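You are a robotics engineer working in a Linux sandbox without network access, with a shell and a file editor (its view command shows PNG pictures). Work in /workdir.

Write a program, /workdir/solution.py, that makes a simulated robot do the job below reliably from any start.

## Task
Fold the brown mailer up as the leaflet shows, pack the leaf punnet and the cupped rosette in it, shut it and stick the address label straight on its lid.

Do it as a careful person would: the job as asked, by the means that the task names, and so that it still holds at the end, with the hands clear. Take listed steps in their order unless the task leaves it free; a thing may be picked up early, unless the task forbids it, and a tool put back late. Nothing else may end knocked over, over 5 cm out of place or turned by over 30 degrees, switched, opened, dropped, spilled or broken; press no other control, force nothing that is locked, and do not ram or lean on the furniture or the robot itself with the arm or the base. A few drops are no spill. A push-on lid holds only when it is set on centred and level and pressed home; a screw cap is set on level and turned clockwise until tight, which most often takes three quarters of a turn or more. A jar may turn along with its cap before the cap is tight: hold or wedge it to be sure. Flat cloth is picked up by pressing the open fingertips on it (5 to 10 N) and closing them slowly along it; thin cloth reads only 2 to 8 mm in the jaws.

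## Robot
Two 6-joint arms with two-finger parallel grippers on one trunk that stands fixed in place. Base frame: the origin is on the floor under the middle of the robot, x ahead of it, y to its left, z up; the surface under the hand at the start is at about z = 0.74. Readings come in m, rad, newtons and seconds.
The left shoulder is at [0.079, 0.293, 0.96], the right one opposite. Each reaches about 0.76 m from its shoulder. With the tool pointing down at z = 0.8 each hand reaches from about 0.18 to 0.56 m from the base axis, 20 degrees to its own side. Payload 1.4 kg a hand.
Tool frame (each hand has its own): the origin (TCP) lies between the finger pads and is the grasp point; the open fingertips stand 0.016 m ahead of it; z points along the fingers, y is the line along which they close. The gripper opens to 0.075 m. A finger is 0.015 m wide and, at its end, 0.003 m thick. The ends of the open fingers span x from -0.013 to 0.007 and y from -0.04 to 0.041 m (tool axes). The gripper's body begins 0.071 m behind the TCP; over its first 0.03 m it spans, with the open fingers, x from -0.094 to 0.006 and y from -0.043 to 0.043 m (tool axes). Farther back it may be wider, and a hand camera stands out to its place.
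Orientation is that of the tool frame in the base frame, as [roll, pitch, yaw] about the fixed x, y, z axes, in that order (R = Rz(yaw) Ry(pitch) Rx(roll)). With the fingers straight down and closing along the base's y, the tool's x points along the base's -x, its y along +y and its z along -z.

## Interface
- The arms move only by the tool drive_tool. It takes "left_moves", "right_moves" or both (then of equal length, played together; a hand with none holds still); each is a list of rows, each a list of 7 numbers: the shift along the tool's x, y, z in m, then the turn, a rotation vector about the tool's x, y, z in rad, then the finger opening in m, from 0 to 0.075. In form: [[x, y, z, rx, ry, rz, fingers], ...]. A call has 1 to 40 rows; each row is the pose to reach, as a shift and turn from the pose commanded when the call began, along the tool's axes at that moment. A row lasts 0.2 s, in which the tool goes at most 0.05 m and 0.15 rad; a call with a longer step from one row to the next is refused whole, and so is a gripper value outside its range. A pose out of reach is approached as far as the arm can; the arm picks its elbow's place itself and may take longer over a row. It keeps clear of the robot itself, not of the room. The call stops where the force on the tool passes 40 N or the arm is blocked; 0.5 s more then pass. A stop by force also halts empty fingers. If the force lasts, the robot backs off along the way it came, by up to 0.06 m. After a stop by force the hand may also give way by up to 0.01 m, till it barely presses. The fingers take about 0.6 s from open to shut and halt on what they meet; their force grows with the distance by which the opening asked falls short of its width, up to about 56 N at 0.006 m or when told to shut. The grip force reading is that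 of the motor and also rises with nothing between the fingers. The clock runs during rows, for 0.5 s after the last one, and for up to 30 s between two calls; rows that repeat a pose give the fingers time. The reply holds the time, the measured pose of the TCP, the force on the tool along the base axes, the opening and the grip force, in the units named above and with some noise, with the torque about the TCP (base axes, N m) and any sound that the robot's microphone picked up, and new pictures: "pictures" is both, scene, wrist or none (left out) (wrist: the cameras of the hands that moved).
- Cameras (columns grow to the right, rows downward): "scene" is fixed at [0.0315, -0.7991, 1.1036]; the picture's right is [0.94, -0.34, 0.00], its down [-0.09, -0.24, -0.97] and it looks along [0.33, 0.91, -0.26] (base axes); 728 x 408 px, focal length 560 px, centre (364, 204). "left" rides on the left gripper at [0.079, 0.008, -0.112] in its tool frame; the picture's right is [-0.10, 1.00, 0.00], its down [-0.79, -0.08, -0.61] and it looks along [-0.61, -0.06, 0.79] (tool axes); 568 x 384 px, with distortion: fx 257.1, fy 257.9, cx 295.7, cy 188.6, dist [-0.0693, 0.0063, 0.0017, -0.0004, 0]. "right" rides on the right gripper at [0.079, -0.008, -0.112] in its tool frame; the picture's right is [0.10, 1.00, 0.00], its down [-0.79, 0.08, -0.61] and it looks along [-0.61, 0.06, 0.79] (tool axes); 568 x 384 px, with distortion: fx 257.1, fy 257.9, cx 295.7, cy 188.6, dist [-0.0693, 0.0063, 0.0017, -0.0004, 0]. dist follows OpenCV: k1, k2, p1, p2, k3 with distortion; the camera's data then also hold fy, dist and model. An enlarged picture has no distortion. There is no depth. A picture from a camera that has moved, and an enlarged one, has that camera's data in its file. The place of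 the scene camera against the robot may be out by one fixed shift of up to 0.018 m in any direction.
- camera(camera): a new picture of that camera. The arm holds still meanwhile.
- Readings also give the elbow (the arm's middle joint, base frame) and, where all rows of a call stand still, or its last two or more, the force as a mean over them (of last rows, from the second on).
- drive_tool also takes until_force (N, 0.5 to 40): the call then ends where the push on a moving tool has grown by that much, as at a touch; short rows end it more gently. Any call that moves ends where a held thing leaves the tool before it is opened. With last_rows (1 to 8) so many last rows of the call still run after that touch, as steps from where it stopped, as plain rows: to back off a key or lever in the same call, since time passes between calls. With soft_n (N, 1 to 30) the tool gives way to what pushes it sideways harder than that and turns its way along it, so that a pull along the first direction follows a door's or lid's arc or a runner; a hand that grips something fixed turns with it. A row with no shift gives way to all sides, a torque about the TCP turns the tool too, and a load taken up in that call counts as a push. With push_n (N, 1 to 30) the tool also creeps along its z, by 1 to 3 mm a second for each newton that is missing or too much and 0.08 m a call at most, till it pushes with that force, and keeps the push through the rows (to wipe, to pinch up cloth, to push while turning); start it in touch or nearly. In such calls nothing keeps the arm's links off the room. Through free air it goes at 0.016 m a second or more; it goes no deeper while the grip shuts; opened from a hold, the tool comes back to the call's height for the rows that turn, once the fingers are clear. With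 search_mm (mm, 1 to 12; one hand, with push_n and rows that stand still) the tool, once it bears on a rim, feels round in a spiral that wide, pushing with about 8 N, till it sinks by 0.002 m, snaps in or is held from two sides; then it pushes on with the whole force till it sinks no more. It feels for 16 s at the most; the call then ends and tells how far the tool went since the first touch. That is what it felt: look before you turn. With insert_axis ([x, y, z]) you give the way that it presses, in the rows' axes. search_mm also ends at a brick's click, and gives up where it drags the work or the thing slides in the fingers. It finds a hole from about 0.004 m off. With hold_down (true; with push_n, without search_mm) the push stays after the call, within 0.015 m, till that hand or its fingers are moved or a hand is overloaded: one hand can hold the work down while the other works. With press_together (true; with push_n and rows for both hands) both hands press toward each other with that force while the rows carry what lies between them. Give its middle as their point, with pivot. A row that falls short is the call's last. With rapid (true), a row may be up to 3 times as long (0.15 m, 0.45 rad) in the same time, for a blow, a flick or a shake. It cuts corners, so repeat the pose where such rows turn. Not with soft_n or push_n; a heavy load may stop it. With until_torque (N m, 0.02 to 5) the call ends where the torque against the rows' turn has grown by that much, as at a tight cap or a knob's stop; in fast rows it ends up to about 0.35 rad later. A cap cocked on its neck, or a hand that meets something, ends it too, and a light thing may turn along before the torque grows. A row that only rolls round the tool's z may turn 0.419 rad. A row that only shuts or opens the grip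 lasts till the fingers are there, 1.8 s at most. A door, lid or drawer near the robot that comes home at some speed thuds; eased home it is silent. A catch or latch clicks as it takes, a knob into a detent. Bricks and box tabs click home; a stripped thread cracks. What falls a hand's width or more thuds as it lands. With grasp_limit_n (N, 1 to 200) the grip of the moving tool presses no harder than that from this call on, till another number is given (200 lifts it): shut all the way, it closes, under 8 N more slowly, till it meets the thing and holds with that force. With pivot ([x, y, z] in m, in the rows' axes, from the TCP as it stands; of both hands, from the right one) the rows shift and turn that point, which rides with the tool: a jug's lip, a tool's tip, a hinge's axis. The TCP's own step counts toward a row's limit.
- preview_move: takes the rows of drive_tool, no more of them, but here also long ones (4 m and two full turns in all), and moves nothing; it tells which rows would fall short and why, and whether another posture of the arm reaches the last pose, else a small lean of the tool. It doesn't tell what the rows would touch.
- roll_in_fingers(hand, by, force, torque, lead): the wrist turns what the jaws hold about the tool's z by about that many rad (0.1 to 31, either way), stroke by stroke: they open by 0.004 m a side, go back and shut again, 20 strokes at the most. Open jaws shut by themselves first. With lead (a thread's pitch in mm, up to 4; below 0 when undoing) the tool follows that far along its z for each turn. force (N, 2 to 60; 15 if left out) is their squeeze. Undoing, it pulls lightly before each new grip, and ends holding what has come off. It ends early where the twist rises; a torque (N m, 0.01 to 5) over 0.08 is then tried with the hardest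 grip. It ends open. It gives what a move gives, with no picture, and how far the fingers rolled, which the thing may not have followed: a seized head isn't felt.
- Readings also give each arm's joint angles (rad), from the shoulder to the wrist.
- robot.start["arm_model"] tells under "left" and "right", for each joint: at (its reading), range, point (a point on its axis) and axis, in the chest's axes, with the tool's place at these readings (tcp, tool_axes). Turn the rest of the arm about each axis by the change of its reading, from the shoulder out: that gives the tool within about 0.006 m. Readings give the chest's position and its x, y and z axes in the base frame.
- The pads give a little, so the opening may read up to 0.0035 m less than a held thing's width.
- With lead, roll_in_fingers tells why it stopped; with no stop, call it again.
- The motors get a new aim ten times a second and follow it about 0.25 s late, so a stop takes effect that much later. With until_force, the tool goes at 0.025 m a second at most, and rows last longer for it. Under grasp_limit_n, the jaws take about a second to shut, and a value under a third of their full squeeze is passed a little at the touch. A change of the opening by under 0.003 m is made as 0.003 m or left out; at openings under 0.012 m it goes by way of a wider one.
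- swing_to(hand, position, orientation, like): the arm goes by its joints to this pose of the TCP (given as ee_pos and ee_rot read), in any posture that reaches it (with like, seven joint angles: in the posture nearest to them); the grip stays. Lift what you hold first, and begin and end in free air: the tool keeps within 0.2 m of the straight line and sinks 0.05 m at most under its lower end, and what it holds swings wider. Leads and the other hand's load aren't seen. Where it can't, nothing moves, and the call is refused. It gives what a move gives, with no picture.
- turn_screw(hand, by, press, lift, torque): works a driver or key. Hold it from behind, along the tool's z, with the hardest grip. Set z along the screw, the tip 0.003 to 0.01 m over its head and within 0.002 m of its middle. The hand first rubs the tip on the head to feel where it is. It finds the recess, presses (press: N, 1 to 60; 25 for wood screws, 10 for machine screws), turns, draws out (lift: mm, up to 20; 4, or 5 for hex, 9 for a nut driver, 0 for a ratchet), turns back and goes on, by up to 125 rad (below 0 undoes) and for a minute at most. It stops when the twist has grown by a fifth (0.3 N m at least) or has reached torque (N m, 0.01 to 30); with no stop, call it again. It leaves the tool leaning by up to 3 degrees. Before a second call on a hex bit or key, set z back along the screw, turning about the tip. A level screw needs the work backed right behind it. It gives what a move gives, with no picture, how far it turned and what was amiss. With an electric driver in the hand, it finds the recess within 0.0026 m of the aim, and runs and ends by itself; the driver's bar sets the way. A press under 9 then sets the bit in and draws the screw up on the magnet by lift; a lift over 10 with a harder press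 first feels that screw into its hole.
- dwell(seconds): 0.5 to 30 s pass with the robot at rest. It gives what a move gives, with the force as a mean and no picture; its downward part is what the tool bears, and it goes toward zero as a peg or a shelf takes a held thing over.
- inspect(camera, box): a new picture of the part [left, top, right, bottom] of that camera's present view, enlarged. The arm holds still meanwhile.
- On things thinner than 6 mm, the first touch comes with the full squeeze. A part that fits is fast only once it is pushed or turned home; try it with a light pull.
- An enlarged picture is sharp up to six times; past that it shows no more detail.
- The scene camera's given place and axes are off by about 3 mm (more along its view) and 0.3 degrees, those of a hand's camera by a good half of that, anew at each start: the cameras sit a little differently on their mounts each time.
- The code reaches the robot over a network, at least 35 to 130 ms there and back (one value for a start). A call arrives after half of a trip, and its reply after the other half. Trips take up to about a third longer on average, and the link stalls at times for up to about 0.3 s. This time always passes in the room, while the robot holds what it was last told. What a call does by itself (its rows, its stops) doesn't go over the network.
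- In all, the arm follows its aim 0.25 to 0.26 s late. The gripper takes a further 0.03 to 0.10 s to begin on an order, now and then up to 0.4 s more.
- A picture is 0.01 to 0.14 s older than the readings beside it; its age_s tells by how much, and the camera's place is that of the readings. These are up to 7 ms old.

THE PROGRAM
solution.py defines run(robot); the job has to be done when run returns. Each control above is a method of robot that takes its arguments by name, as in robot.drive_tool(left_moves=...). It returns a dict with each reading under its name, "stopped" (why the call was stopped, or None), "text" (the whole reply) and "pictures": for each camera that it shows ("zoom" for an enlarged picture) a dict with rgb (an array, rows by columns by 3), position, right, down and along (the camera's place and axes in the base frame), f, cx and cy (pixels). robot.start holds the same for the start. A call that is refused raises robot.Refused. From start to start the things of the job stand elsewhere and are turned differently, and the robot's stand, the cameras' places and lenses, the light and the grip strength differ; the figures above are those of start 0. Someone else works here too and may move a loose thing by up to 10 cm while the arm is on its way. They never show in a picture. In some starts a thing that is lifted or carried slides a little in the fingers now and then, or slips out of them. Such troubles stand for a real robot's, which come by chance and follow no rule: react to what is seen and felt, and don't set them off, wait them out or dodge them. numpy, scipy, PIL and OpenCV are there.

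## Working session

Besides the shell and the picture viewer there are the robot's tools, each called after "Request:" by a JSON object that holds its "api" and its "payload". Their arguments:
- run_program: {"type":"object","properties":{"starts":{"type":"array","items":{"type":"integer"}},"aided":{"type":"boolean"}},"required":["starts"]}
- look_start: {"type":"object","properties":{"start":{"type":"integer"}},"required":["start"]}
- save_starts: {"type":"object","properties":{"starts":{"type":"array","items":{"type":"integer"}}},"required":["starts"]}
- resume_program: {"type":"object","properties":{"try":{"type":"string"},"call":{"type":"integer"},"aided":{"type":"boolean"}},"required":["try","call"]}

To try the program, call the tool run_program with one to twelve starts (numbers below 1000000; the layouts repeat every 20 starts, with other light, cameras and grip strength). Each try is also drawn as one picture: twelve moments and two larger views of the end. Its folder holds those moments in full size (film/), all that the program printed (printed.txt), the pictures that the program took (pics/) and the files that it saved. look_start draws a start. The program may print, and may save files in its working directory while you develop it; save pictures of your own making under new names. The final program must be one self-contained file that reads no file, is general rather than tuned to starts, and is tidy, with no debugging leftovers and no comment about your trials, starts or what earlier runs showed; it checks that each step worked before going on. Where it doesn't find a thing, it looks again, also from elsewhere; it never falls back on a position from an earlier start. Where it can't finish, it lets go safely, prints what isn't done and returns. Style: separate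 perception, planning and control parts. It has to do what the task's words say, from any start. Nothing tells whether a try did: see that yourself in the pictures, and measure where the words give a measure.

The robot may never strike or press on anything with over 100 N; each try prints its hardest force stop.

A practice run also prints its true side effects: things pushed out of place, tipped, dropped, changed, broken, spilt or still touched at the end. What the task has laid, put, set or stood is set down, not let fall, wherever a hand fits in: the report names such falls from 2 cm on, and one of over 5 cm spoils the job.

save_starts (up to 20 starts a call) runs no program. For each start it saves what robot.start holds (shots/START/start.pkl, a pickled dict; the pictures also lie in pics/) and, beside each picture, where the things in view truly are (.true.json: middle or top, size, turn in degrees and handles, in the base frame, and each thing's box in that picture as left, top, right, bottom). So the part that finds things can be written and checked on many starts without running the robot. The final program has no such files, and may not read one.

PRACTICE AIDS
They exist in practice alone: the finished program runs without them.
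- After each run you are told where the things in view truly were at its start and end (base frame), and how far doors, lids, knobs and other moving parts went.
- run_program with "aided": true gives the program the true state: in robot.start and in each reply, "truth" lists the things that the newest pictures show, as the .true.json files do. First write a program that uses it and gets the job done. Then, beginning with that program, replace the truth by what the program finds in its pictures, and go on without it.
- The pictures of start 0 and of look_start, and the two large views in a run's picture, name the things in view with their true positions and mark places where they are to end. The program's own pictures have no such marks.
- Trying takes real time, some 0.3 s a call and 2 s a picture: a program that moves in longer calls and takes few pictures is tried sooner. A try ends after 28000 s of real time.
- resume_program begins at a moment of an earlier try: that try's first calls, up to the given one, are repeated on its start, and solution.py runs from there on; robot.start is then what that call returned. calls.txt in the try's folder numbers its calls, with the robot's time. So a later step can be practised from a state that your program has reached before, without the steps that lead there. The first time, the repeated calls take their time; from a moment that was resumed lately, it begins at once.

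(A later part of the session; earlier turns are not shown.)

```bash
cd /workdir; cat /tmp/dry_all.txt; pgrep -af fake.py; cat src/m_job.py
```

```text
16910 xargs -P2 -I{} sh -c OMP_NUM_THREADS=1 OPENBLAS_NUM_THREADS=1 python3 fake.py {} > /tmp/fake{}.txt 2>&1
16925 sh -c OMP_NUM_THREADS=1 OPENBLAS_NUM_THREADS=1 python3 fake.py 6 > /tmp/fake6.txt 2>&1
16928 sh -c OMP_NUM_THREADS=1 OPENBLAS_NUM_THREADS=1 python3 fake.py 7 > /tmp/fake7.txt 2>&1


# ======================================================================
# The job
# ======================================================================

def usual_site(x, yaw=-90):
    return level_pose(x, 0, TABLE_TOP + CARD / 2, yaw * DEG)


class Job:
    """The steps in their order. Each is repeated, from what the pictures then show, till it has worked."""

    def __init__(self, robot):
        self.rig, self.scene, self.spring = Rig(robot), Scene(), Spring()
        self.hands = Hands(self.rig, self.scene)
        self.eye = Eye(self.hands)
        self.holds, self.latched = {}, set()

    @property
    def mailer(self):
        return self.scene.mailer

    def stages(self):
        return {"finding the things": self.eye.survey, "raising the walls": self.raise_walls,
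                "folding the sides": self.fold_sides, "packing": self.pack, "folding the wings": self.fold_wings,
                "shutting the lid": self.shut, "sticking the label on": self.label}

    def achieve(self, name, least, step, tries=4):
        """Repeat a step till the crease rests at that angle or more."""
        self.repeat(f"the {name} fold", lambda: self.mailer.degrees(name) >= least, step, family(name), tries)

    def repeat(self, what, done, step, creases=(), tries=4):
        for _ in range(tries):
            if done():
                return
            try:
                step()
            except Trouble as trouble:
                print(f"{what}: {trouble}; looking again")
                self.recover(creases)
        if not done():
            raise Trouble(f"{what} did not work")

    def recover(self, creases):
        """Clear the hands off the mailer and measure it afresh; the creases that were being folded may have sprung back."""
        self.clear()
        sprung = self.mailer.folded(**{name: 0.55 * self.mailer.degrees(name) for name in creases[:3]})
        self.seek(nearest_hand(self.mailer.pose), dict.fromkeys(creases, 35), [sprung])

    def seek(self, hand, spreads=None, others=()):
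        """Measure the mailer, which may have been moved."""
        for reach in (0.04, 0.12):
            with contextlib.suppress(Trouble):
                return self.track(hand, spreads, reach, others)
        raise Trouble("the mailer is lost")

    def track(self, hand, spreads=None, reach=0.016, others=()):
        """Measure the mailer. A pinched wall and all that the latched sides hold are known to stand square."""
        square = [name for side in self.latched for name in (*side_parts(side), side + " front ear", side + " back ear", "front", "back")]
        square += ["front"] * ("front" in self.holds.values())
        self.scene.mailer, *others = (mailer.folded(**dict.fromkeys(square, 90)) for mailer in (self.mailer, *others))
        self.eye.track(hand, (spreads or {}) | dict.fromkeys(square, 0), reach, others)

    def clear(self):
        """Let go with both hands and park them, as far as that can be done."""
        for hand in sorted(HANDS, key=self.holds.__contains__):
            if self.rig[hand].tip()[2] < 0.99 or hand in self.holds:
                self.release(hand)
        for hand in HANDS * 2:
            with contextlib.suppress(Trouble):
                self.hands.park(hand)

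    def release(self, hand):
        if self.holds.pop(hand, None) == "front" and not self.latched:
            self.scene.mailer = self.mailer.placed(self.mailer.pose @ shift(0.015 * Y)).folded(front=50)
        self.hands.let_go(hand)

    def release_all(self):
        for hand in list(self.holds):
            self.release(hand)

    # ------------------------------------------------------------------ holding the mailer, and moving it

    def team(self, hand, hold, *works, without=()):
        """The other hand's hold, which keeps out of the way of this hand's strokes, and those strokes."""
        strokes = [self.hands.plan(hand, keys, NO_ARM, without) for keys in works]
        staying = max(hold[::-1], key=lambda key: np.linalg.norm(key.push))
        staying.later_cost = staying.cost(self.hands.judge(OTHER[hand], swept(strokes), without))
        return [self.hands.plan(OTHER[hand], hold, NO_ARM, without), *strokes]

    def hold(self, stroke, panel, **options):
        self.release_all()
        self.hands.make_way(stroke)
        self.hands.follow(stroke, grasp_limit_n=50, **options)
        self.holds[stroke.hand] = panel

    def site_for(self, plan, usual):
        return choose_site(self.mailer, plan, usual, {hand: self.hands.judge(hand, NO_ARM) for hand in HANDS})

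    def cost_of(self, strokes):
        return total_cost(strokes, self.hands.judge("left").things)

    def drag_for(self, plan, usual):
        """Drag the open blank to where the planned strokes are easy; tell which hand should work."""
        best, site, worker = min(((*self.site_for(partial(plan, hand), usual)[::-1], hand) for hand in HANDS), key=lambda found: found[0])
        for bother in (3, 8, 30, 60):
            here, hand = min((self.cost_of(plan(hand, self.mailer)), hand) for hand in HANDS)
            if here < min(best + bother, 100):
                return hand
            self.drag(site, worker)
        raise Trouble("the blank could not be brought to where there is room")

    def drag(self, site, onlooker):
        self.hands.drag(site)
        self.hands.park(OTHER[onlooker])
        self.track(onlooker, reach=0.024)

    def pinch_front(self, hand, later_cost):
        """Take the front wall in a way that will also suit later; if there is no room for that, first drag the blank out."""
        sprung = "front" in self.holds.values() and not self.latched
        self.release_all()
        if sprung:
            self.track(hand, {"front": 10}, 0.028)
        for dragged in (False, True):
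            keys = take_front(self.mailer, hand)
            keys[-1].later_cost = later_cost
            stroke = self.hands.plan(hand, keys, NO_ARM)
            if dragged or stroke.cost < later_cost.min() + 30:
                break
            self.drag(self.site_for(lambda mailer, **options: [self.hands.plan(hand, take_front(mailer, hand), NO_ARM, **options)],
                                    usual_site(0.37))[0], hand)
        self.hold(stroke, "front")
        self.rig.grip(hand, 0, rows=5)
        arm = self.rig[hand]
        self.scene.mailer = self.mailer.placed(shift(arm.lag() * [1, 1, 0]) @ self.mailer.pose)
        if not CARD / 3 < arm.width < 1.6 * CARD:
            raise Trouble("the front wall is not between the fingers")

    def bring(self, hand, site, room=NO_ARM):
        """Take the mailer to the site by its front wall and hold it down there, clear of the other arm's room."""
        arm, judge, goal = self.rig[hand], self.hands.judge(hand, room), self.mailer.placed(site).folded(front=90)
        key = take_front(goal, hand)[-1]
        kept = judge.cost((site @ inv(self.mailer.site()) @ arm.tool())[None], key.span(), goal.boxes(), key.strain())[0]
        if self.holds.get(hand) != "front" or kept > key.cost(judge).min() + 10:
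            self.pinch_front(hand, key.cost(judge))
        self.hands.park(OTHER[hand])
        self.hands.transport(hand, site)
        self.hands.press(hand, HOLD_FORCE)
        self.track(OTHER[hand], {"back": 4}, 0.02)
        if abs(apply(inv(self.mailer.poses()["front"]), arm.tip())[2]) > 0.008:
            raise Trouble("the front wall has left the fingers")

    def overfold(self, hand, name, rest, keys_for, spreads):
        """Fold a crease so far that it should spring back to `rest`, and learn from where it does."""
        top = self.spring.top_for(name, rest)
        self.hands.do(hand, keys_for(top))
        self.scene.mailer = self.mailer.folded(**{name: rest})
        self.track(hand, {name: 15} | spreads)
        self.spring.note(name, top, self.mailer.degrees(name))

    # ------------------------------------------------------------------ the front and back walls

    def raise_walls(self):
        self.achieve("back", 8, self.scoop)
        self.achieve("back", 20, self.lift_back)
        self.achieve("front", 35, self.sweep)
        self.achieve("back", 84, self.set_back)

    def plan_scoop(self, hand, mailer, **options):
        return self.team(hand, hold_down(mailer, "base", -25 * SIDE[hand], -12, 75), scoop_back(mailer, hand), **options)

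    def plan_sweep(self, hand, mailer, **options):
        return self.team(hand, rock(mailer, OTHER[hand]), sweep_front(mailer, hand), **options)

    def plan_set_back(self, hand, mailer, **options):
        hold = hold_down(mailer, OTHER[hand] + " inner", -175 * SIDE[hand], 0, 60)
        return self.team(hand, hold, push_back(mailer, hand, self.spring.top_for("back", 92)), **options)

    def scoop(self):
        self.release_all()
        hand = self.drag_for(self.plan_scoop, usual_site(0.29))
        self.hold(self.plan_scoop(hand, self.mailer)[0], "base")
        self.track(hand, reach=0.008)
        self.hands.do(hand, scoop_back(self.mailer, hand))
        self.track(hand, {"back": 12, "lid": 8, hand + " wing": 15})

    def lift_back(self):
        hand = self.hold_flat()
        self.hands.do(hand, push_back(self.mailer, hand, 65))
        self.track(hand, {"back": 12, "lid": 8, hand + " wing": 8})

    def sweep(self):
        def plan(hand, mailer, **options):
            return self.plan_sweep(hand, mailer, **options) + self.plan_set_back(hand, mailer.folded(front=50), **options)

        self.release_all()
        hand = self.drag_for(plan, usual_site(0.345))
        before = self.mailer
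        try:
            self.hold(self.plan_sweep(hand, before)[0], "back")
            self.hands.do(hand, sweep_front(before, hand))
        finally:
            self.scene.mailer = self.mailer.folded(front=50)
            self.hold(self.plan_set_back(hand, before.folded(front=50))[0], "inner")
        self.track(hand, {"front": 25, "back": 12, "lid": 5})

    def hold_flat(self):
        """Have one hand press the blank down by a side flap; tell the other hand."""
        for holder, panel in self.holds.items():
            if panel == "inner" and self.plan_set_back(OTHER[holder], self.mailer)[1].cost < 50:
                return OTHER[holder]
        self.release_all()
        hand = self.drag_for(self.plan_set_back, usual_site(0.31))
        self.hold(self.plan_set_back(hand, self.mailer)[0], "inner")
        return hand

    def set_back(self):
        hand = self.hold_flat()
        self.overfold(hand, "back", 92, partial(push_back, self.mailer, hand), dict.fromkeys(family("back")[1:], 10) | {"front": 5})

    # ------------------------------------------------------------------ the sides

    def fold_sides(self):
        self.release_all()
        for side in sorted(HANDS, key=lambda side: sum(self.side_site(side, works)[1] for works in (ear_works, roll_works))):
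            for wall in WALLS:
                self.achieve(f"{side} {wall} ear", EAR_LEAST, partial(self.set_ear, side, wall))
            self.repeat(f"the {side} wall", lambda: side in self.latched, partial(self.roll, side), side_parts(side))

    def plan_side(self, side, works, mailer, **options):
        mailer = mailer.folded(front=90)
        return self.team(side, take_front(mailer, OTHER[side])[-1:], *works(mailer, side), **options)

    def side_site(self, side, works):
        usual = usual_site(0.39 if works is roll_works else 0.37, -90 - 7 * SIDE[side])
        return self.site_for(partial(self.plan_side, side, works), usual)

    def hold_for(self, side, works):
        """Have the other hand hold the mailer down by its front wall, at a site that suits this side's works."""
        def cost():
            held = self.holds.get(OTHER[side]) == "front"
            return self.cost_of([self.hands.plan(side, keys) for keys in works(self.mailer, side)]) if held else np.inf

        if cost() < 12:
            return
        site, best = self.side_site(side, works)
        for bother in (6, 12, 30, 60):
            if cost() < min(best + bother, 100):
                return
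            self.bring(OTHER[side], site, swept(self.plan_side(side, works, self.mailer.placed(site))[1:]))
        raise Trouble("the mailer could not be brought to where there is room")

    def set_ear(self, side, wall):
        self.hold_for(side, ear_works)
        self.overfold(side, f"{side} {wall} ear", 93, partial(fold_ear, self.mailer, side, wall), {"back": 5})

    def roll(self, side):
        """Roll a side in, squeeze it and push its tab home, which clicks."""
        self.hold_for(side, roll_works)
        hands, parts, clicks = self.hands, side_parts(side), self.rig.clicks
        stood, stroke = self.side_stands(side), hands.plan(side, roll_side(self.mailer, side))
        if stroke.rows[0][1].opening:
            hands.follow(stroke)
        else:
            self.reach_under(stroke)
            hands.follow(stroke, approach=False, parts=slice(1, None))
        self.scene.mailer = self.mailer.folded(**dict.fromkeys(parts, 90))
        for force in (14, 18, 22):
            self.flatten(side)
            self.stroke_down(side, force)
            if self.rig.clicks > clicks:
                break
        self.rig.grip(side, 0.03)
        hands.do(side, press_ridge(self.mailer, side, 18), onward=True)
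        if self.rig.clicks == clicks:
            self.rig.dwell(20)
        self.track(side, dict.fromkeys(parts, 12) | {"back": 5}, others=[self.mailer.folded(**dict.fromkeys(parts, 50))])
        if self.side_stands(side) and (stood or self.rig.clicks > clicks):
            self.latched.add(side)

    def side_stands(self, side):
        outer, top, inner = map(self.mailer.degrees, side_parts(side))
        return outer > 78 and top + inner > 155

    def reach_under(self, stroke):
        """Tip the held mailer while the stroke's finger gets under its side flap."""
        holder = OTHER[stroke.hand]
        low = self.rig[holder].goal
        self.hands.lift(holder, 0.021)
        self.scene.mailer = stroke.rows[0][1].mailer
        self.hands.follow(stroke, parts=slice(1))
        self.hands.move(holder, low)
        self.hands.press(holder, HOLD_FORCE)

    def flatten(self, side):
        """Squeeze the rolled wall flat, which also tells where it stands. Rocking frees a tab that has caught on the base."""
        arm, (across, along) = self.rig[side], self.mailer.pose[:3, :2].T
        self.rig.grip(side, 0, rows=6, grasp_limit_n=45)
        if arm.width > 1.25 * WALL_WIDTH:
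            ways = [from_rotvec(along * SIDE[side] * angle * DEG) @ arm.goal[:3, :3] for angle in (12, -3, 14, 0)]
            self.hands.move(side, *tip_pose(np.array(ways), apply(arm.goal, TIP)))
        if not 0.7 * WALL_WIDTH < arm.width < 1.25 * WALL_WIDTH:
            raise Trouble("the wall is not flat between the jaws")
        off = across @ (arm.tip() - apply(self.mailer.pose, SIDE[side] * RIDGE * X))
        self.scene.mailer = self.mailer.placed(shift(off * across) @ self.mailer.pose)

    def stroke_down(self, side, force):
        """Let the jaws slide down the wall with a light grip, so that they draw its inner half toward the slot."""
        arm, across = self.rig[side], self.mailer.pose[:3, 0]
        astride = shift(across * (across @ arm.lag())) @ arm.goal
        self.rig.grip(side, arm.width + 0.004, rows=3, grasp_limit_n=9)
        self.rig.grip(side, 0, rows=8)
        with contextlib.suppress(Trouble):
            self.hands.move(side, shift(-0.01 * Z) @ astride, speed=0.015, push=-force * Z)
        self.hands.press(side, 0)
        self.rig.grip(side, arm.width + 0.004, grasp_limit_n=200)
        self.hands.move(side, astride)

    # ------------------------------------------------------------------ the goods

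    def plan_finish(self, held, box, **options):
        """The strokes that pack, shut and label the box; `held` is how the label will lie in the hand."""
        plan, places = partial(self.hands.plan, other_arm=NO_ARM, **options), self.scene.places
        winged = box.folded(**{side + " wing": 92 for side in HANDS})
        return [*(plan(nearest_hand(places[name]), set_in(box, good)) for name, good in GOODS.items()),
                *(stroke for side in HANDS for stroke in self.team(side, take_lid(box, OTHER[side]), fold_wing(box, side, 148), **options)),
                *self.plan_flap(winged.folded(lid=54, tuck=12), **options),
                *[plan(nearest_hand(places["label"]), lay_label(winged.folded(lid=90, tuck=90), held))] * 2]

    def place_box(self):
        label = self.scene.places["label"]
        _, held, _ = choose_label_grip(label, [self.mailer.placed(usual_site(0.39, yaw)) for yaw in (-100, -90, -80)],
                                       self.hands.judge(nearest_hand(label), NO_ARM, ["label", "feeder"]))
        self.repeat("standing the lid upright", lambda: self.mailer.degrees("lid") < 4, self.straighten_lid, ["lid"])
        site, _ = self.site_for(partial(self.plan_finish, held), usual_site(0.4))
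        self.repeat("placing the box", lambda: apart(site[None], self.mailer.site())[0] < 0.5,
                    lambda: self.bring(next(iter(self.holds), "left"), site))
        self.clear()

    def straighten_lid(self):
        hand = OTHER[next(iter(self.holds), "left")]
        self.hold_for(hand, lid_works)
        self.hands.do(hand, push_lid_back(self.mailer, hand))
        self.track(hand, {"lid": 8})

    def pack(self):
        self.place_box()
        for name in GOODS:
            self.repeat(f"packing the {name}", lambda: name in self.scene.packed, partial(self.put_in, name), tries=5)

    def put_in(self, name):
        """Find a good, and set it into the box unless it is there."""
        places = self.scene.places
        hand = self.eye.find(name)
        if not self.scene.in_box(places[name]):
            self.track(hand)
            grasp = self.pick(hand, name)
            try:
                self.set_down(hand, name)
            except Trouble:
                self.put_back(hand, name, grasp)
                raise
            self.track(hand, reach=0.024)
            self.eye.find(name)
        if self.scene.in_box(places[name]):
            self.scene.packed[name] = inv(self.mailer.pose) @ places.pop(name)

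    def has(self, hand, name):
        return abs(self.rig[hand].width - GOODS[name].size[1]) < 0.008

    def pick(self, hand, name):
        """Take a good gently and lift it, after a last look from just above it; tell the pose of the grasp."""
        good, hands, places = GOODS[name], self.hands, self.scene.places
        frames, judge = places[name] @ good.turns, hands.judge(hand, without=["board", name])
        frame = frames[sum(judge.cost(frames @ T, OPEN, {}) for T in (good.poise, good.grip)).argmin()]
        hands.go(hand, frame @ good.poise, OPEN)
        seen = self.eye.examine(hand, name, places[name], 0.012)
        if seen is None:
            raise Trouble(f"the {name} is no longer there")
        places[name] = seen
        grasp = max(seen @ good.turns, key=lambda T: np.trace(T.T @ frame)) @ good.grip
        for height in (0.035, 0):
            hands.move(hand, shift(height * Z) @ grasp)
            self.rig.settle(hand)
        self.rig.grip(hand, 0, rows=10, grasp_limit_n=good.squeeze)
        if not self.has(hand, name):
            raise Trouble(f"the {name} is not in the jaws")
        hands.move(hand, shift(0.06 * Z) @ grasp, carrying=True)
        return grasp

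    def set_down(self, hand, name):
        hands, packed = self.hands, self.scene.packed.values()
        before, above, near, behind, down = (key.poses()[0] for key in set_in(self.mailer, GOODS[name], packed))
        hands.go(hand, before, settle=False)
        for T, speed in ((above, 0.04), (near, 0.03)):
            if not self.has(hand, name):
                raise Trouble(f"the {name} has slipped")
            hands.move(hand, T, speed=speed, carrying=True)
            self.rig.settle(hand)
        self.scene.places[name] = down @ inv(GOODS[name].grip)
        hands.move(hand, behind, down, speed=0.015, carrying=True)
        self.leave(hand, above, before)

    def put_back(self, hand, name, grasp):
        if self.has(hand, name) and self.rig[hand].opening == 0:
            self.hands.go(hand, shift(0.045 * Z) @ grasp)
            self.hands.move(hand, grasp, speed=0.03)
            self.scene.places[name] = grasp @ inv(GOODS[name].grip)
            self.leave(hand, shift(0.06 * Z) @ grasp)

    def leave(self, hand, *way):
        """Loosen the jaws round a good, take them away and open them."""
        self.rig.grip(hand, self.rig[hand].width + 0.006)
        self.hands.move(hand, *way)
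        self.rig.grip(hand, OPEN, grasp_limit_n=200)

    # ------------------------------------------------------------------ the lid

    def fold_wings(self):
        self.seek("left", {"lid": 5})
        for side in ("right", "left"):
            self.achieve(side + " wing", 86, partial(self.set_wing, side))

    def hold_lid(self, hand):
        if self.holds.get(hand) != "lid":
            other = OTHER[hand]
            self.hold(self.team(other, take_lid(self.mailer, hand), fold_wing(self.mailer, other, 148))[0], "lid", parts=slice(-1))
            self.track(other, {"lid": 5})

    def set_wing(self, side):
        self.hold_lid(OTHER[side])
        self.overfold(side, side + " wing", 93, partial(fold_wing, self.mailer, side), {"lid": 5})

    def shut(self):
        self.repeat("shutting the lid", lambda: self.mailer.degrees("lid") >= 87, self.advance_lid, ["lid", "tuck"], 9)
        self.clear()

    def advance_lid(self):
        lid, tuck = self.mailer.degrees("lid"), self.mailer.degrees("tuck")
        if tuck < 8 or lid < 30:
            self.bend_flap()
        elif lid + tuck < 160:
            self.tuck_flap()
        else:
            self.release_all()
            self.hands.do("right", press_lid(self.mailer, "right", 16))
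            self.track("right", {"lid": 6})

    def bend_flap(self):
        self.hold_lid("right")
        self.hands.park("left")
        self.hands.carry("right", "lid", self.mailer.folded(lid=LID_TILT), down=4)
        self.track("left", {"lid": 6, "tuck": 5})
        keys = lower_lid(self.mailer, "left")
        self.hands.do("left", keys[:3])
        self.release("right")
        self.hands.park("right")
        self.hands.do("left", keys[3:] + bend_tuck(self.mailer, "left"), onward=True)
        self.track("left", {"lid": 12, "tuck": 14})

    def plan_flap(self, mailer, **options):
        return self.team("left", back_box(mailer.folded(lid=36, tuck=110), "right"), tuck_in(mailer, "left"), **options)

    def tuck_flap(self):
        """The left finger guides the flap into the box, while the right one backs the box and then presses the lid."""
        hands, left, before = self.hands, self.rig["left"], self.mailer
        self.hold(self.plan_flap(before)[0], "back")
        self.scene.mailer = before
        stroke, along = hands.plan("left", tuck_in(before, "left")), before.pose[:3, 1]
        hands.follow(stroke, braced=True, parts=slice(-1))
        inside, key = stroke.rows[-1]
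        hands.move("left", inside, speed=0.02)
        hands.play({hand: [self.rig[hand].goal] * 4 for hand in HANDS}, None, dict.fromkeys(HANDS, np.zeros(3)))
        self.holds = {"left": "tuck"}
        self.scene.mailer = key.mailer.placed(shift(along * (along @ left.lag())) @ before.pose)
        hands.move("right", shift(0.02 * along) @ self.rig["right"].goal)
        pressing = hands.plan("right", press_lid(self.mailer, "right", 14))
        hands.follow(pressing, parts=slice(1))
        hands.move("left", left.goal @ shift(-0.075 * Z))
        self.holds = {}
        hands.park("left")
        hands.follow(pressing, approach=False, parts=slice(1, None))
        self.track("right", {"lid": 6, "tuck": 0}, 0.028, others=[self.mailer.folded(lid=54, tuck=62)])

    # ------------------------------------------------------------------ the label

    def label(self):
        self.repeat("the label", lambda: "label" not in self.scene.places, self.stick_label)
        self.seek("right", {"lid": 6})
        self.shut()
        wanted = self.mailer.pose @ shift(np.array([LABEL_PLACE, 0, LID_TOP]) * MM)
        seen = self.eye.examine(self.eye.free_hand(wanted), "loose label", wanted, 0.025, [Z, (-0.4, 0, 1)], 30 * DEG)
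        if seen is None or abs(yaw_of(inv(wanted) @ seen)) > 8 * DEG:
            raise Trouble("the label does not lie straight on the lid")
        self.clear()

    def stick_label(self):
        hand = self.eye.find("label")
        held = self.peel(hand)
        self.hands.go(hand, self.hands.plan(hand, lay_label(self.mailer, held)).rows[0][0])
        self.seek(OTHER[hand])
        tool, bearings = self.rig[hand].tool(), [(-0.2, SIDE[hand] * y, 1) for y in (0.3, 0, 0.7)]
        seen = self.eye.examine(OTHER[hand], "loose label", tool @ held, 0.012, bearings, 25 * DEG)
        if seen is None:
            raise Trouble("the label is not in the jaws")
        self.hands.park(OTHER[hand])
        self.scene.places["feeder"] = self.scene.places.pop("label")
        self.lay(hand, inv(tool) @ seen)
        self.clear()

    def peel(self, hand):
        """Pinch the label's free end and peel it off its feeder; tell how it lies in the hand."""
        label, hands = self.scene.places["label"], self.hands
        grip, held, cost = choose_label_grip(label, [self.mailer], hands.judge(hand, NO_ARM, ["label", "feeder"]))
        if cost > 100:
            raise Trouble("the label cannot be brought to the lid")
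        hands.go(hand, grip @ shift(-0.05 * Z), 0.04)
        for T in (grip @ shift(-0.02 * Z), grip):
            hands.move(hand, T)
            self.rig.settle(hand)
        self.rig.grip(hand, 0, rows=6)
        ways = np.array([(0, 3, 15), (0, 12, 30), (0, 25, 50), (0, 25, 100)]) * MM
        hands.move(hand, *shift(ways @ label[:3, :3].T) @ grip, speed=0.03)
        return held

    def lay(self, hand, held):
        """Roll the label on, pin it with the other hand, slide the finger out from under it and dab it down."""
        hands, other, mailer = self.hands, OTHER[hand], self.mailer
        hands.do(hand, lay_label(mailer, held))
        pin = dab(mailer, 0, 22, 6)
        hands.do(other, [Key(mailer, "base", (15, 25, 100)), *pin[:4]])
        T = self.rig[hand].goal
        opened = [T @ shift(np.sign(T[2, 1]) * width / 2 * Y) for width in (0.004, 0.008, 0.012, 0.012, 0.012)]
        hands.play({hand: opened}, {hand: [0.004, 0.008, 0.012]})
        ways = np.array([(0, -35, 4), (30 * SIDE[hand], -40, 20), (120 * SIDE[hand], -40, 60)]) * MM
        hands.move(hand, *shift(ways @ mailer.pose[:3, :3].T) @ opened[-1], speed=0.025)
        hands.park(hand)
        hands.do(other, pin[4:] + [key for v in (8, -6, -18, -30, 31) for key in dab(mailer, 0, v, 6)], onward=True)


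def run(robot):
    job = Job(robot)
    stages = job.stages()
    try:
        for name, stage in list(stages.items()):
            stage()
            del stages[name]
    except (Trouble, robot.Refused) as trouble:
        print(f"Giving up: {trouble}. Not done: {', '.join(stages)}.")
        job.clear()
```

```bash
cd /workdir; cat src/k_hands.py src/f_ctl.py
```

```text
# ======================================================================
# Control: moves and strokes in the scene
# ======================================================================

NO_ARM = np.array([[0, 0, 0, 0.001]])


class Hands:
    """Plans moves that keep clear of the scene, and carries them out."""

    def __init__(self, rig, scene):
        self.rig, self.scene = rig, scene

    def judge(self, hand, other_arm=None, without=()):
        other_arm = self.rig[OTHER[hand]].balls() if other_arm is None else other_arm
        return Judge(self.rig[hand], self.scene.things(without), other_arm)

    def room(self, hand, opening):
        blocks = {"table": TABLE} | TRUNK | self.scene.things() | self.scene.mailer.boxes()
        return Room(hand, blocks, self.rig[OTHER[hand]].balls(), opening)

    def go(self, hand, T, opening=None, settle=True):
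        """Go to a pose through free air. The jaws shut before they leave, or open once they have room."""
        arm = self.rig[hand]
        opening = arm.opening if opening is None else opening
        if opening < arm.opening - 0.003:
            self.rig.grip(hand, opening, rows=3)
        space = self.room(hand, max(opening, arm.width))
        way = space.way(inverse(hand, arm.goal), inverse(hand, T))
        rows = self.rig.eased(hand, self.rig.swing(hand, [forward(hand, q) for q in way]))
        gaps = [min(space.gaps(inverse(hand, row)).min(), 0.008) for row in rows]
        if not self.rig.play({hand: rows}, {hand: [arm.opening] * np.argmax(gaps) + [opening]}, {hand: np.zeros(3)}):
            raise Trouble(f"the {hand} arm was stopped on its way")
        arm.learn()
        if settle:
            self.rig.settle(hand, 0.0015, 2)
            arm.learn()
            arm.bias = np.zeros(6)

    def park(self, hand, opening=None):
        s = SIDE[hand]
        T = tip_pose(rot_z(s * 0.5) @ DOWN, [0.31, -s * 0.37, 1.02])
        if opening is not None or not np.allclose(T, self.rig[hand].goal):
            self.go(hand, T, opening, settle=False)

    def plan(self, hand, keys, other_arm=None, without=(), onward=False):
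        """A stroke through the keys; `onward`, it starts as the hand now stands."""
        arm = self.rig[hand]
        if onward:
            mailer = self.scene.mailer
            here = Key(mailer, "base", apply(inv(mailer.pose) @ arm.goal, keys[0].tool) / MM, arm.push @ mailer.pose[:3, :3],
                       arm.opening / MM)
            here.tool, here.ways, here.reached = keys[0].tool, arm.goal[None, :3, :3], True
            keys = [here, *keys]
        return Stroke(self.judge(hand, other_arm, without), keys)

    def follow(self, stroke, approach=True, braced=False, parts=slice(None), **options):
        """Carry out a stroke; `braced`, the other hand pushes back as hard as this one does sideways."""
        hand, other = stroke.hand, OTHER[stroke.hand]
        if stroke.cost > 100:
            raise Trouble(f"the {hand} hand has no room for its next stroke")
        if approach:
            self.go(hand, stroke.rows[0][0], stroke.rows[0][1].opening)
        for rows in stroke.parts()[parts]:
            poses, keys = zip(*rows)
            pushes, last = np.array([key.force() for key in keys]), keys[-1]
            self.play({hand: poses} | ({other: [self.rig[other].goal]} if braced else {}),
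                      {hand: [key.opening for key in keys]}, {hand: pushes, other: pushes * [-1, -1, 0]}, **options)
            self.scene.mailer = last.mailer
            if last.settle:
                self.rig.settle(hand)
            if last.insist:
                self.insist(hand)
            if last.wait:
                self.rig.dwell(last.wait)

    def do(self, hand, keys, onward=False, **options):
        self.follow(self.plan(hand, keys, onward=onward), not onward, **options)

    def play(self, *rows, **options):
        if not self.rig.play(*rows, **options):
            raise Trouble("a move was stopped: " + str(self.rig.reply["stopped"]))

    def insist(self, hand):
        """Push harder, against the other hand, till the stroke has got where it was meant to."""
        arm, other = self.rig[hand], self.rig[OTHER[hand]]
        way = unit(arm.push * [1, 1, 0])
        for _ in range(8):
            short = (other.lag() - arm.lag()) @ way
            if short < 0.005:
                return
            push = arm.push + way * min(1.2, 0.3 + 50 * short)
            self.play({h: [self.rig[h].goal] * 4 for h in HANDS}, None, {hand: push, other.hand: push * [-1, -1, 0]})
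        raise Trouble(f"the {hand} finger does not get on")

    def move(self, hand, *poses, speed=0.04, push=None, **options):
        """Take the fingertips straight through the poses."""
        rows = self.rig.eased(hand, self.rig.line(hand, poses, speed))
        self.play({hand: rows}, None, None if push is None else {hand: push}, **options)

    def press(self, hand, force):
        """Change gradually to a downward push of that force."""
        arm = self.rig[hand]
        self.play({hand: [arm.goal] * 5}, None, {hand: arm.push + np.outer([0.25, 0.5, 0.75, 1], -force * Z - arm.push)})

    def lift(self, hand, height):
        """Ease off and rise."""
        arm = self.rig[hand]
        rows = [arm.goal] * 3 + self.rig.line(hand, [shift(height * Z) @ arm.goal], 0.06)
        self.play({hand: rows}, None, {hand: np.outer([0.6, 0.3, 0], arm.push)})

    def let_go(self, hand):
        """Ease off, open the jaws and draw them back along the fingers."""
        arm = self.rig[hand]
        with contextlib.suppress(Trouble):
            self.press(hand, 0)
        self.rig.grip(hand, max(arm.opening, arm.width + 0.006, 0.027), grasp_limit_n=200)
        start, room = arm.goal, self.judge(hand, without=EVERYTHING)
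        ends = [start @ shift(-back * Z) for back in (0.075, 0.05, 0.03)]
        ends = [T for T in ends if room.cost(T[None], arm.opening, {})[0] < 12 + room.cost(start[None], arm.opening, {})[0]]
        for T in ends[:1] + [shift(0.05 * Z) @ start]:
            with contextlib.suppress(Trouble):
                return self.move(hand, T, speed=0.06)

    def carry(self, hand, panel, goal, down=0):
        """Move with a held panel till the mailer is in the goal's state."""
        arm, start = self.rig[hand], self.scene.mailer
        grasp = inv(start.poses()[panel]) @ shift(arm.lag() * [1, 1, 0]) @ arm.goal
        self.move(hand, *(start.toward(goal, t).poses()[panel] @ grasp for t in np.arange(1, 9) / 8), speed=0.06, push=-down * Z)
        self.scene.mailer = goal

    def transport(self, hand, site, height=0.012):
        """Lift the mailer a little by its front wall, and set it down at the site."""
        arm, mailer = self.rig[hand], self.scene.mailer
        arm.goal = shift(arm.lag() * Z) @ arm.goal
        self.lift(hand, height)
        self.scene.mailer = mailer.placed(shift(height * Z) @ mailer.site())
        self.carry(hand, "front", mailer.placed(shift(height * Z) @ site))
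        self.rig.settle(hand, 0.002, 3)
        self.move(hand, shift(-height * Z) @ arm.goal)
        arm.bias = np.zeros(6)
        self.scene.mailer = mailer.placed(site)

    def make_way(self, stroke):
        """Park the other hand if it is near the stroke."""
        other = OTHER[stroke.hand]
        if gap_between(stroke.swept(), self.rig[other].balls()) < 0.07:
            self.park(other)

    def drag(self, goal, force=DRAG_FORCE):
        """Press the blank with a fingertip of each hand and slide it to the goal."""
        start = self.scene.mailer.site()
        holds = drag_holds(self.scene.mailer, goal, {hand: self.judge(hand, NO_ARM) for hand in HANDS})
        above = {hand: shift(0.03 * Z) @ start @ holds[hand] for hand in HANDS}
        if gap_between(arm_balls("left", inverse("left", above["left"]), 0), self.rig["right"].balls()) < 0.05:
            self.park("right")
        for hand in HANDS:
            self.go(hand, above[hand], 0.0)
        self.play({h: self.rig.eased(h, self.rig.line(h, [shift(1.5 * MM * Z) @ start @ holds[h]], 0.04)) for h in HANDS})
        self.play({h: [start @ holds[h]] * 3 for h in HANDS}, None, {h: np.outer([0.4, 0.8, 1], -force * Z) for h in HANDS})
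        ways = {h: apply(goal @ holds[h], TIP) - apply(start @ holds[h], TIP) for h in HANDS}
        count = int(max(map(np.linalg.norm, ways.values())) / 0.008) + 3
        stages = [blend(start, goal, min(k / count, 1), np.zeros(3)) for k in range(1, count + 3)]
        self.play({h: [stage @ holds[h] for stage in stages] for h in HANDS}, None,
                  {h: force * (0.42 * ways[h] / (np.linalg.norm(ways[h]) + 0.002) - Z) for h in HANDS})
        for _ in range(2):
            self.play({h: [self.rig[h].goal] * 3 for h in HANDS}, None,
                      {h: self.rig[h].push - np.clip(100 * self.rig[h].lag(), -1.5, 1.5) * [1, 1, 0] for h in HANDS})
        self.scene.mailer = self.scene.mailer.placed(goal)
        ends = {h: shift(self.rig[h].lag() * [1, 1, 0]) @ self.rig[h].goal for h in HANDS}
        self.play({h: [shift(z * MM * Z) @ ends[h] for z in (0, 0, 0, 4, 12, 30, 50, 60)] for h in HANDS}, None,
                  {h: np.outer([1, 0.5, 0], -force * Z) for h in HANDS})

# ======================================================================
# Control
# ======================================================================

OPEN = 0.075
STIFFNESS = np.array([80.0, 80.0, 80.0, 10.0, 10.0, 10.0])
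FRICTION = np.array([0.38, 0.18, 0.39, 0.78, 0.78, 0.75]) * DEG
FRICTION_PER_TORQUE = np.array([0.0, 0.14, 0.12, 0.0, 0.0, 0.0]) * DEG
HABIT_SPREAD = np.r_[np.full(6, 0.25), np.full(6, 0.03), 0.07]


class Arm:
    """What is known of one arm, and the commands that make up for its friction."""

    def __init__(self, hand, reply):
        self.hand = hand
        self.calibration = Calibration(hand)
        self.commanded = read_pose(reply, hand)
        self.joints = inverse(hand, self.commanded)
        self.aim = self.joints.copy()
        self.sense = np.zeros(6)
        self.bias = np.zeros(6)
        self.push = np.zeros(3)
        self.habits, self.habit_slopes, self.lessons = np.zeros(13), np.zeros((6, 13)), []
        self.opening = self.width = reply[hand + "_grip_width"]
        self.goal = self.tool()

    def tool(self):
        """The true pose of the TCP."""
        return self.calibration.tool(self.joints, self.sense, self.load(self.joints, self.push))

    def load(self, q, push):
        """The torque that bends each joint."""
        return gravity_torque(self.hand, q) - push_torque(self.hand, q, push)

    def lead(self, q, push):
        """How far the commands must lie beyond the joints for a push."""
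        return push_torque(self.hand, q, push) * (1 / STIFFNESS + self.calibration.sag)

    def tip(self):
        return apply(self.tool(), TIP)

    def balls(self):
        return arm_balls(self.hand, inverse(self.hand, self.tool()), self.width)

    def recalibrate(self, calibration):
        self.calibration = calibration
        self.goal = calibration.tool(self.aim, 0)

    def lag(self):
        """How far the fingertips have stayed from where they were sent."""
        return self.tip() - apply(self.goal, TIP)

    def margin(self, T):
        """How far the joints' readings would be from their limits at a pose."""
        q = self.calibration.joints(T)
        return joint_margin(q - self.calibration.error(q, 0))

    def command_for(self, T, push):
        """The pose to command next so that the TCP truly goes to T and the fingertips push with that force."""
        q0 = self.calibration.joints(T)
        if joint_margin(q0) < -0.15:
            raise Trouble(f"the {self.hand} arm cannot reach that pose")
        aim = q0 - self.calibration.error(q0, 0)
        self.sense = np.clip(self.sense + (aim - self.aim) / 0.0015, -1, 1)
        self.aim, self.goal, self.push = aim, T, np.asarray(push, float)
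        friction = FRICTION + FRICTION_PER_TORQUE * np.abs(self.load(q0, self.push))
        droop = gravity_torque(self.hand, q0) / STIFFNESS
        self.habit_slopes = np.c_[np.diag(self.sense * friction), np.diag(-droop), -droop] * HABIT_SPREAD
        q = aim + self.sense * (friction + self.calibration.values[6:12]) + self.habit_slopes @ self.habits + self.bias
        q += self.lead(q0, self.push)
        return forward(self.hand, np.clip(q, JOINT_LOW + 0.004, JOINT_HIGH - 0.004))

    def shortfall(self):
        """By how much each joint's reading falls short of its aim."""
        return self.aim + self.sense * self.calibration.values[6:12] - self.joints

    def learn(self):
        """At rest in free air: refit how much more friction and droop this arm has than is usual."""
        needed = self.shortfall() + self.habit_slopes @ self.habits + self.bias
        if np.abs(self.shortfall()).max() < 2.5 * DEG:
            self.lessons.append(np.c_[self.habit_slopes, needed] / (0.25 * DEG))
            rows = np.vstack(self.lessons)
            self.habits = np.linalg.solve(rows[:, :-1].T @ rows[:, :-1] + np.eye(13), rows[:, :-1].T @ rows[:, -1])

    def trim(self, gain=1.0, limit=np.inf):
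        """Lean the commands on by what the joints fell short."""
        short = self.shortfall()
        short[np.abs(short) < 0.0012] = 0
        back = (short * self.sense < 0) | (np.abs(self.sense) < 1)
        self.sense = np.where(back & (short != 0), np.sign(short), self.sense)
        self.bias = np.clip(self.bias + gain * np.where(back, 0, short), -limit, limit)

    def start_afresh(self):
        """Take the measured pose as the commanded one, as the robot does after a stop."""
        self.commanded, self.aim = forward(self.hand, self.joints), self.joints.copy()
        self.sense, self.bias, self.push = np.zeros(6), np.zeros(6), np.zeros(3)
        self.goal = self.tool()

    def update(self, reply):
        self.joints = inverse(self.hand, read_pose(reply, self.hand))
        self.width = reply[self.hand + "_grip_width"]
        self.force = np.array(reply[self.hand + "_contact_force"])


class Rig:
    """Moves the hands along true poses and takes pictures with true camera poses."""

    def __init__(self, robot):
        self.robot = robot
        self.arms = {h: Arm(h, robot.start) for h in HANDS}
        self.reply = robot.start
        self.lenses = {name: Picture(data) for name, data in robot.start["pictures"].items()}
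        self.mounts = {hand: inv(read_pose(robot.start, hand)) @ self.lenses[hand].pose for hand in HANDS}
        self.clicks = 0

    def __getitem__(self, hand):
        return self.arms[hand]

    def play(self, tracks, openings=None, pushes=None, carrying=False, **options):
        """Run one true pose a row for each hand in `tracks`; shorter tracks wait at their end."""
        count = max(len(track) for track in tracks.values())
        commands = {}
        for hand, track in tracks.items():
            arm = self.arms[hand]
            widths = (openings or {}).get(hand, arm.opening)
            widths = list(np.atleast_1d(widths))
            forces = list(np.atleast_2d((pushes or {}).get(hand, arm.push)))
            rows = zip(*((list(items) + [items[-1]] * count)[:count] for items in (track, forces, widths)))
            commands[hand] = [(arm.command_for(T, F), float(np.clip(w, 0, OPEN))) for T, F, w in rows]
        return self._drive(commands, carrying, options)

    def _drive(self, commands, carrying, options):
        while any(commands.values()):
            commands, moves = self._within_row_limits(commands), {}
            for hand, rows in commands.items():
                arm = self.arms[hand]
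                back = inv(arm.commanded)
                moves[hand + "_moves"] = [[*map(float, untwist(back @ T)), w] for T, w in rows[:40]]
                arm.commanded, arm.opening = rows[:40][-1]
            self._take(self.robot.drive_tool(**moves, **options))
            text, done = self.reply["text"], 40
            let_go = re.search(r"stopped in row (\d+).*left the tool", text)
            if let_go and not carrying:
                count = len(next(iter(commands.values())))
                done = min(int(let_go[1]), count - 1)
                for hand, arm in self.arms.items():
                    commands.setdefault(hand, [(arm.commanded, arm.opening)] * count)
                    arm.commanded = read_pose(self.reply, hand)
            elif self.reply["stopped"] or "short" in text:
                for hand in HANDS:
                    if self.reply["stopped"]:
                        self.arms[hand].start_afresh()
                    elif hand + " hand out of reach" in text:
                        self._anchor(hand)
                return False
            commands = {hand: rows[done:] for hand, rows in commands.items()}
        return True

    def _anchor(self, hand):
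        """After a row fell short the commanded pose is unknown: make it the measured one."""
        self.arms[hand].start_afresh()
        with contextlib.suppress(self.robot.Refused):
            self._take(self.robot.swing_to(hand=hand, position=self.reply[hand + "_ee_pos"], orientation=self.reply[hand + "_ee_rot"]))

    def _within_row_limits(self, commands):
        last = {h: self.arms[h].commanded for h in commands}
        split = {h: [] for h in commands}
        for rows in zip(*commands.values()):
            steps = [untwist(inv(last[h]) @ T) for h, (T, _) in zip(commands, rows)]
            parts = int(max(max(np.linalg.norm(s[:3]) / 0.047, np.linalg.norm(s[3:]) / 0.14) for s in steps)) + 1
            for h, (T, width) in zip(commands, rows):
                split[h] += [(blend(last[h], T, k / parts, np.zeros(3)), width) for k in range(1, parts + 1)]
                last[h] = T
        return split

    def _take(self, reply):
        self.reply = reply
        self.clicks += "heard: click" in reply["text"]
        for arm in self.arms.values():
            arm.update(reply)

    def line(self, hand, poses, speed):
        """Rows that take the fingertips straight through the given poses, at `speed` in m/s."""
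        rows, last = [], self.arms[hand].goal
        for T in poses:
            way = np.linalg.norm(apply(T, TIP) - apply(last, TIP))
            turn = np.linalg.norm(to_rotvec(last[:3, :3].T @ T[:3, :3]))
            count = int(max(way / (0.2 * speed), turn / min(0.11, 1.2 * speed))) + 1
            rows += [blend(last, T, k / count) for k in range(1, count + 1)]
            last = T
        return rows

    def swing(self, hand, poses):
        """Rows that go through the given poses evenly in the joints, with a halt at each corner."""
        rows, last = [], inverse(hand, self.arms[hand].goal)
        for T in poses:
            q = inverse(hand, T)
            count = int(np.abs(q - last).max() / 0.08) + 1
            rows += rows[-1:] + [forward(hand, last + (q - last) * k / count) for k in range(1, count + 1)]
            last = q
        return rows

    def eased(self, hand, rows):
        """The same rows with a gentle end."""
        before = rows[-2] if len(rows) > 1 else self.arms[hand].goal
        return rows[:-1] + [blend(before, rows[-1], t) for t in (0.6, 0.9, 1.0, 1.0)]

    def settle(self, hand, tolerance=0.0008, tries=4, limit=0.03):
        """Trim the commands till the fingertips are where they were sent."""
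        arm = self.arms[hand]
        for _ in range(tries):
            if np.linalg.norm(arm.lag()) < tolerance:
                return True
            arm.trim(limit=limit)
            self.play({hand: [arm.goal] * 2})
        return np.linalg.norm(arm.lag()) < tolerance

    def grip(self, hand, opening, rows=4, **options):
        return self.play({hand: [self.arms[hand].goal] * rows}, {hand: opening}, **options)

    def dwell(self, seconds):
        self._take(self.robot.dwell(seconds=seconds))

    def look(self, camera, box=None):
        """A new picture, enlarged if a box is given, with the true pose of its camera."""
        if box is None:
            picture = Picture(self.robot.camera(camera=camera)["pictures"][camera])
        else:
            picture = Picture(self.robot.inspect(camera=camera, box=[int(b) for b in box])["pictures"]["zoom"])
        picture.hand = camera if camera in HANDS else None
        if picture.hand:
            arm = self.arms[camera]
            picture.joints, picture.sense, picture.load = arm.joints, arm.sense, arm.load(arm.joints, arm.push)
            picture.mount = inv(forward(camera, arm.joints)) @ picture.pose
        picture.pose = self.camera(camera).pose
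        picture.hide(self.body())
        return picture

    def body(self):
        """The balls that hide things from the cameras."""
        return np.vstack([ARM_FEET, *(np.vstack([arm.balls(), moved_balls(arm.tool(), RAIL_BALLS)])
                                      for arm in self.arms.values())])

    def camera(self, name):
        """A camera's lens, at the pose that it now has."""
        camera = copy.copy(self.lenses[name])
        if name in HANDS:
            camera.pose = self.arms[name].tool() @ self.arms[name].calibration.mount_error @ self.mounts[name]
        return camera
```

```bash
cd /workdir/dev; python3 vw.py 109_start11:204:0 109_start11:221:1:0 109_start7:228:0:1 109_start6:460:1; cat sm.sh; cat vw.py; cat lg.py; cat /tmp/dry_all.txt
```

```text
#!/bin/bash
# sm.sh run from-pattern [maxlines]
sed -n "/$2/,\$p" /workdir/runs/$1/dev.txt | grep -v '^     #' | grep -vE 'spring|left the tool|^  site|stroke on .* cost [0-9]\.[0-9] $|^$' | sed 's/ t=[0-9]*$//; s/^  //; s/ track / /; s/out of reach, approached as far as the arm can: row [0-9]*//' | sed -E "s/ (r|l)(fe|be|i|t)[+-]([0-9]|1[0-5])\b//g; s/ BAD//; s/stopped in row.*passed its limit/FORCE/; s/\(the readings.*//" | cut -c1-${4:-150} | head -${3:-40}
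from lib import *
import sys
# vw.py run:call:index ... -> /tmp/a.png
ims=[]
for a in sys.argv[1:]:
    run,call,*idx=a.split(':'); pics=fetch(f'../runs/{run}/tr_{int(call):04d}.pkz')[0]
    ims+=[cv2.resize(pics[int(k)].rgb[...,::-1],(426,288),interpolation=cv2.INTER_AREA) for k in idx]
ims+=[ims[0]*0]*(-len(ims)%3); cv2.imwrite('/tmp/a.png',np.vstack([np.hstack(ims[k:k+3]) for k in range(0,len(ims),3)]))
import sys,re
# lg.py run a b : concise view of the calls a..b
t=open(f'/workdir/runs/{sys.argv[1]}/log.txt').read(); a,b=int(sys.argv[2]),int(sys.argv[3])
for m in re.finditer(r'^#(\d+) (.*?)(?=^#\d+ |\Z)',t,re.S|re.M):
    if a<=int(m[1])<=b:
        L=m[2].split('\n'); d=dict(l.split(': ',1) for l in L[1:] if ': ' in l)
        hs=[h for h in('left','right') if h+'_moves' in L[0] or len(sys.argv)>4]
        f=lambda k,s=1000:','.join('%.0f'%(x*s) for x in eval(d[k])) if k in d else ''
        print(m[1],L[0].replace('drive_tool ','').replace('_moves','').replace("'",'')[:50],*[f"| {h[0]} {f(h+'_ee_pos')} F {f(h+'_contact_force',1)} w{float(d.get(h+'_grip_width',0))*1000:.1f} g{d.get(h+'_grip_force')}" for h in hs],*[l[:90] for l in L[1:] if re.search('heard|stopped|short',l)])
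```

View /tmp/a.png

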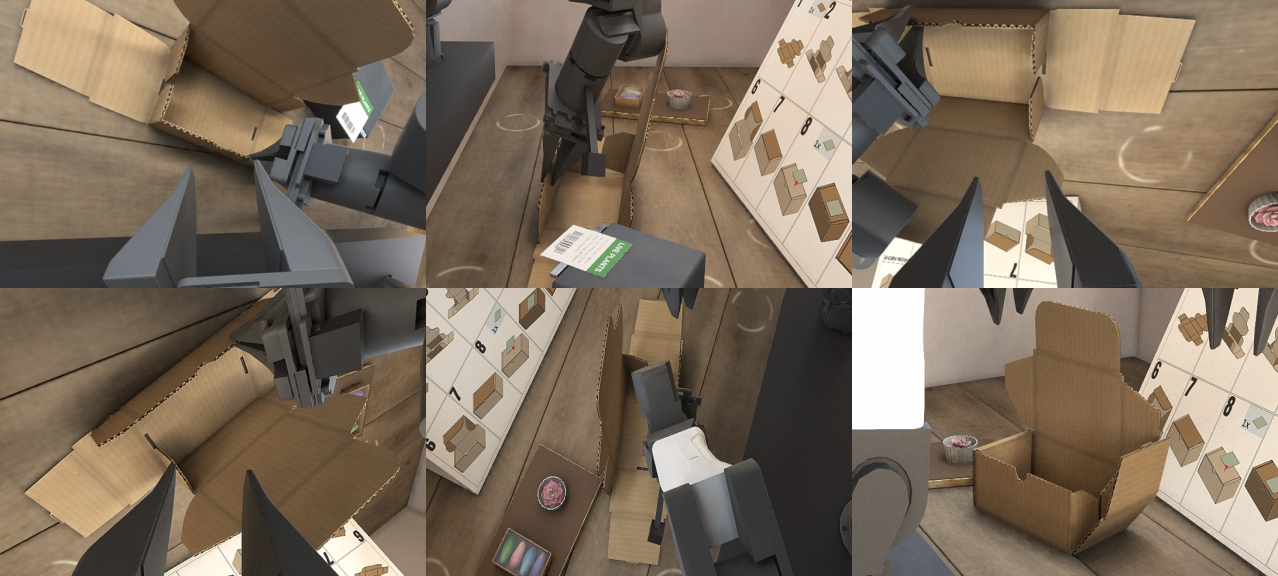

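```bash
cd /workdir/dev; grep -n "" ../runs/109_start11/dev.txt | sed -n '1,400p' | grep -v '     #' | cut -c1-170 | tail -45; python3 lg.py 109_start11 200 222
```

```text
17:  #74 right stroke on base cost 0.4 
18:  #79 track l2 s=0.63  (289 99 -0 -94.2) | 0.6 0.1 0.2 0.0°   
19:  #79 left stroke on left wing cost 8.1 
20:  #99 track l3 s=0.59 B=33 (289 99 -0 -94.3) | 1.2 0.3 -0.7 0.1°   
21:#99 sweep  t=303
22:  site (328 160 -90) 19.8
23:  site (340 40 -100) 14.3
24:  #119 track r2 s=0.60 B=30 (340 49 0 -98.7) | -0.3 0.9 -1.3 -0.0° B+3  
25:  #120 left stroke on back cost 4.7 
26:  #122 right stroke on front cost 7.5 
27:  #135 left stroke on left inner cost 0.1 
28:  #141 track r2 s=0.54 F=49 B=27 (340 48 0 -98.4) | 0.3 0.5 -0.7 0.0°   
29:#141 set_back  t=438
30:  #141 right stroke on back cost 1.4 
31:  #167 track r3 s=0.53 F=49 B=87 lbe=-12 rbe?-11 (340 48 -0 -98.4) | -0.5 0.1 -0.5 -0.1°   
32:  spring back top 146 rest 87.8 share 0.639
33:#167 fold_sides  t=499
34:  site (328 40 -100) 11.1
35:  site (415 120 -70) 4.8
36:  site (378 140 -95) 10.3
37:  site (378 80 -110) 8.5
38:#170 set_ear left back t=509
39:  site (328 40 -100) 11.1
40:  #170 bring right (328 40 -100)
41:  #171 right stroke on base cost 0.8 
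42:  #184 track l2 s=0.52 F=89 B=83 lbe?-12 rbe=-12 (325 40 0 -99.5) | 0.4 0.1 -0.6 0.1°   
43:  #184 left stroke on left back ear cost 9.0 
44:  !! 188 stopped in row 7 (left hand): the held thing left the tool; the commanded pose is now the measured one []
45:  #196 track l2 s=0.51 F=89 B=87 lbe?95 rbe=-12 (326 40 0 -100.0) | 1.3 -0.5 -0.6 0.2°   
46:  spring left back ear top 151 rest 95.4 share 0.672
47:#196 set_ear left front t=612
48:  #196 left stroke on left front ear cost 3.9 
49:  #204 track l2 s=0.52 F=88 B=87 lfe=95 lbe=96 rbe=-12 (327 41 0 -100.0) | 1.1 0.1 -0.9 0.1° lfe-4  
50:  spring left front ear top 148 rest 91.1 share 0.656
51:#204 roll left t=649
52:  site (415 120 -70) 4.5
53:  #204 bring right (415 120 -70)
54:  #221 track l5 s=0.05 F=93 B=74 lfe=95 lbe=96 rbe=-12 (361 79 -0 -94.4) | -30.9 70.8 0.1 22.6° F-3 B+21 lfe-4 BAD the mailer is not where it was expected
55:  TROUBLE the mailer is not where it was expected
56:  !! 229 stopped in row 6 (right hand): the held thing left the tool; the commanded pose is now the measured one []
57:  #239 track l5 s=0.10 F=49 B=84 lfe=95 lbe=95 rbe?-12 (413 8 48 -110.4) tilt u-0 v53 | -120.7 40.4 -22.9 21.7° lfe-4 li+10 lt-23 lo+9 ro+3 BAD the mailer is not where
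58:  #248 track l5 s=0.12 F=49 B=84 lfe=95 lbe=95 rbe?-11 (413 8 48 -110.4) tilt u-0 v53 | -135.5 15.3 -79.5 15.0° lfe-4 li-5 BAD the mailer is not where it was expected
59:  TROUBLE the mailer is lost
60:
61:#248 end real 1548 t=817
200 dwell {seconds: 12}
201 {left: 14} | l 309,162,812 F 1,0,-2 w38.3 g0.2
202 {left: 22} | l 238,114,946 F 0,-2,0 w38.3 g0.0
203 inspect {camera: left, box: 4}
204 inspect {camera: scene, box: 4}
205 {left: 25} | l 318,364,1033 F -2,-1,-3 w38.3 g0.0
206 {right: 5} | r 270,-15,800 F -0,0,0 w2.8 g25.7
207 {right: 19} | r 330,16,819 F -12,-6,15 w8.0 g55.0
208 {right: 2} | r 331,17,818 F -15,-6,18 w8.4 g54.5
209 {right: 2} | r 331,17,818 F -11,-2,19 w8.4 g55.0
210 {right: 2} | r 330,16,818 F -13,-1,20 w8.4 g54.9
211 {right: 5} | r 328,17,814 F -13,-1,22 w8.8 g54.8
212 {right: 5} | r 313,14,794 F -6,6,33 w12.2 g54.6
213 {left: 14} | l 375,177,965 F 1,0,2 w38.3 g0.0
214 inspect {camera: left, box: 4}
215 inspect {camera: scene, box: 4}
216 {left: 7} | l 386,234,939 F -3,-2,-2 w38.3 g0.0
217 inspect {camera: left, box: 4}
218 {left: 15} | l 317,133,956 F 2,-0,0 w38.3 g0.0
219 inspect {camera: left, box: 4}
220 {left: 30} | l 437,169,913 F -4,-0,-2 w38.3 g0.1
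221 inspect {camera: left, box: 4}
222 {left: 5} | l 437,169,912 F -4,0,-1 w38.3 g0.1
```

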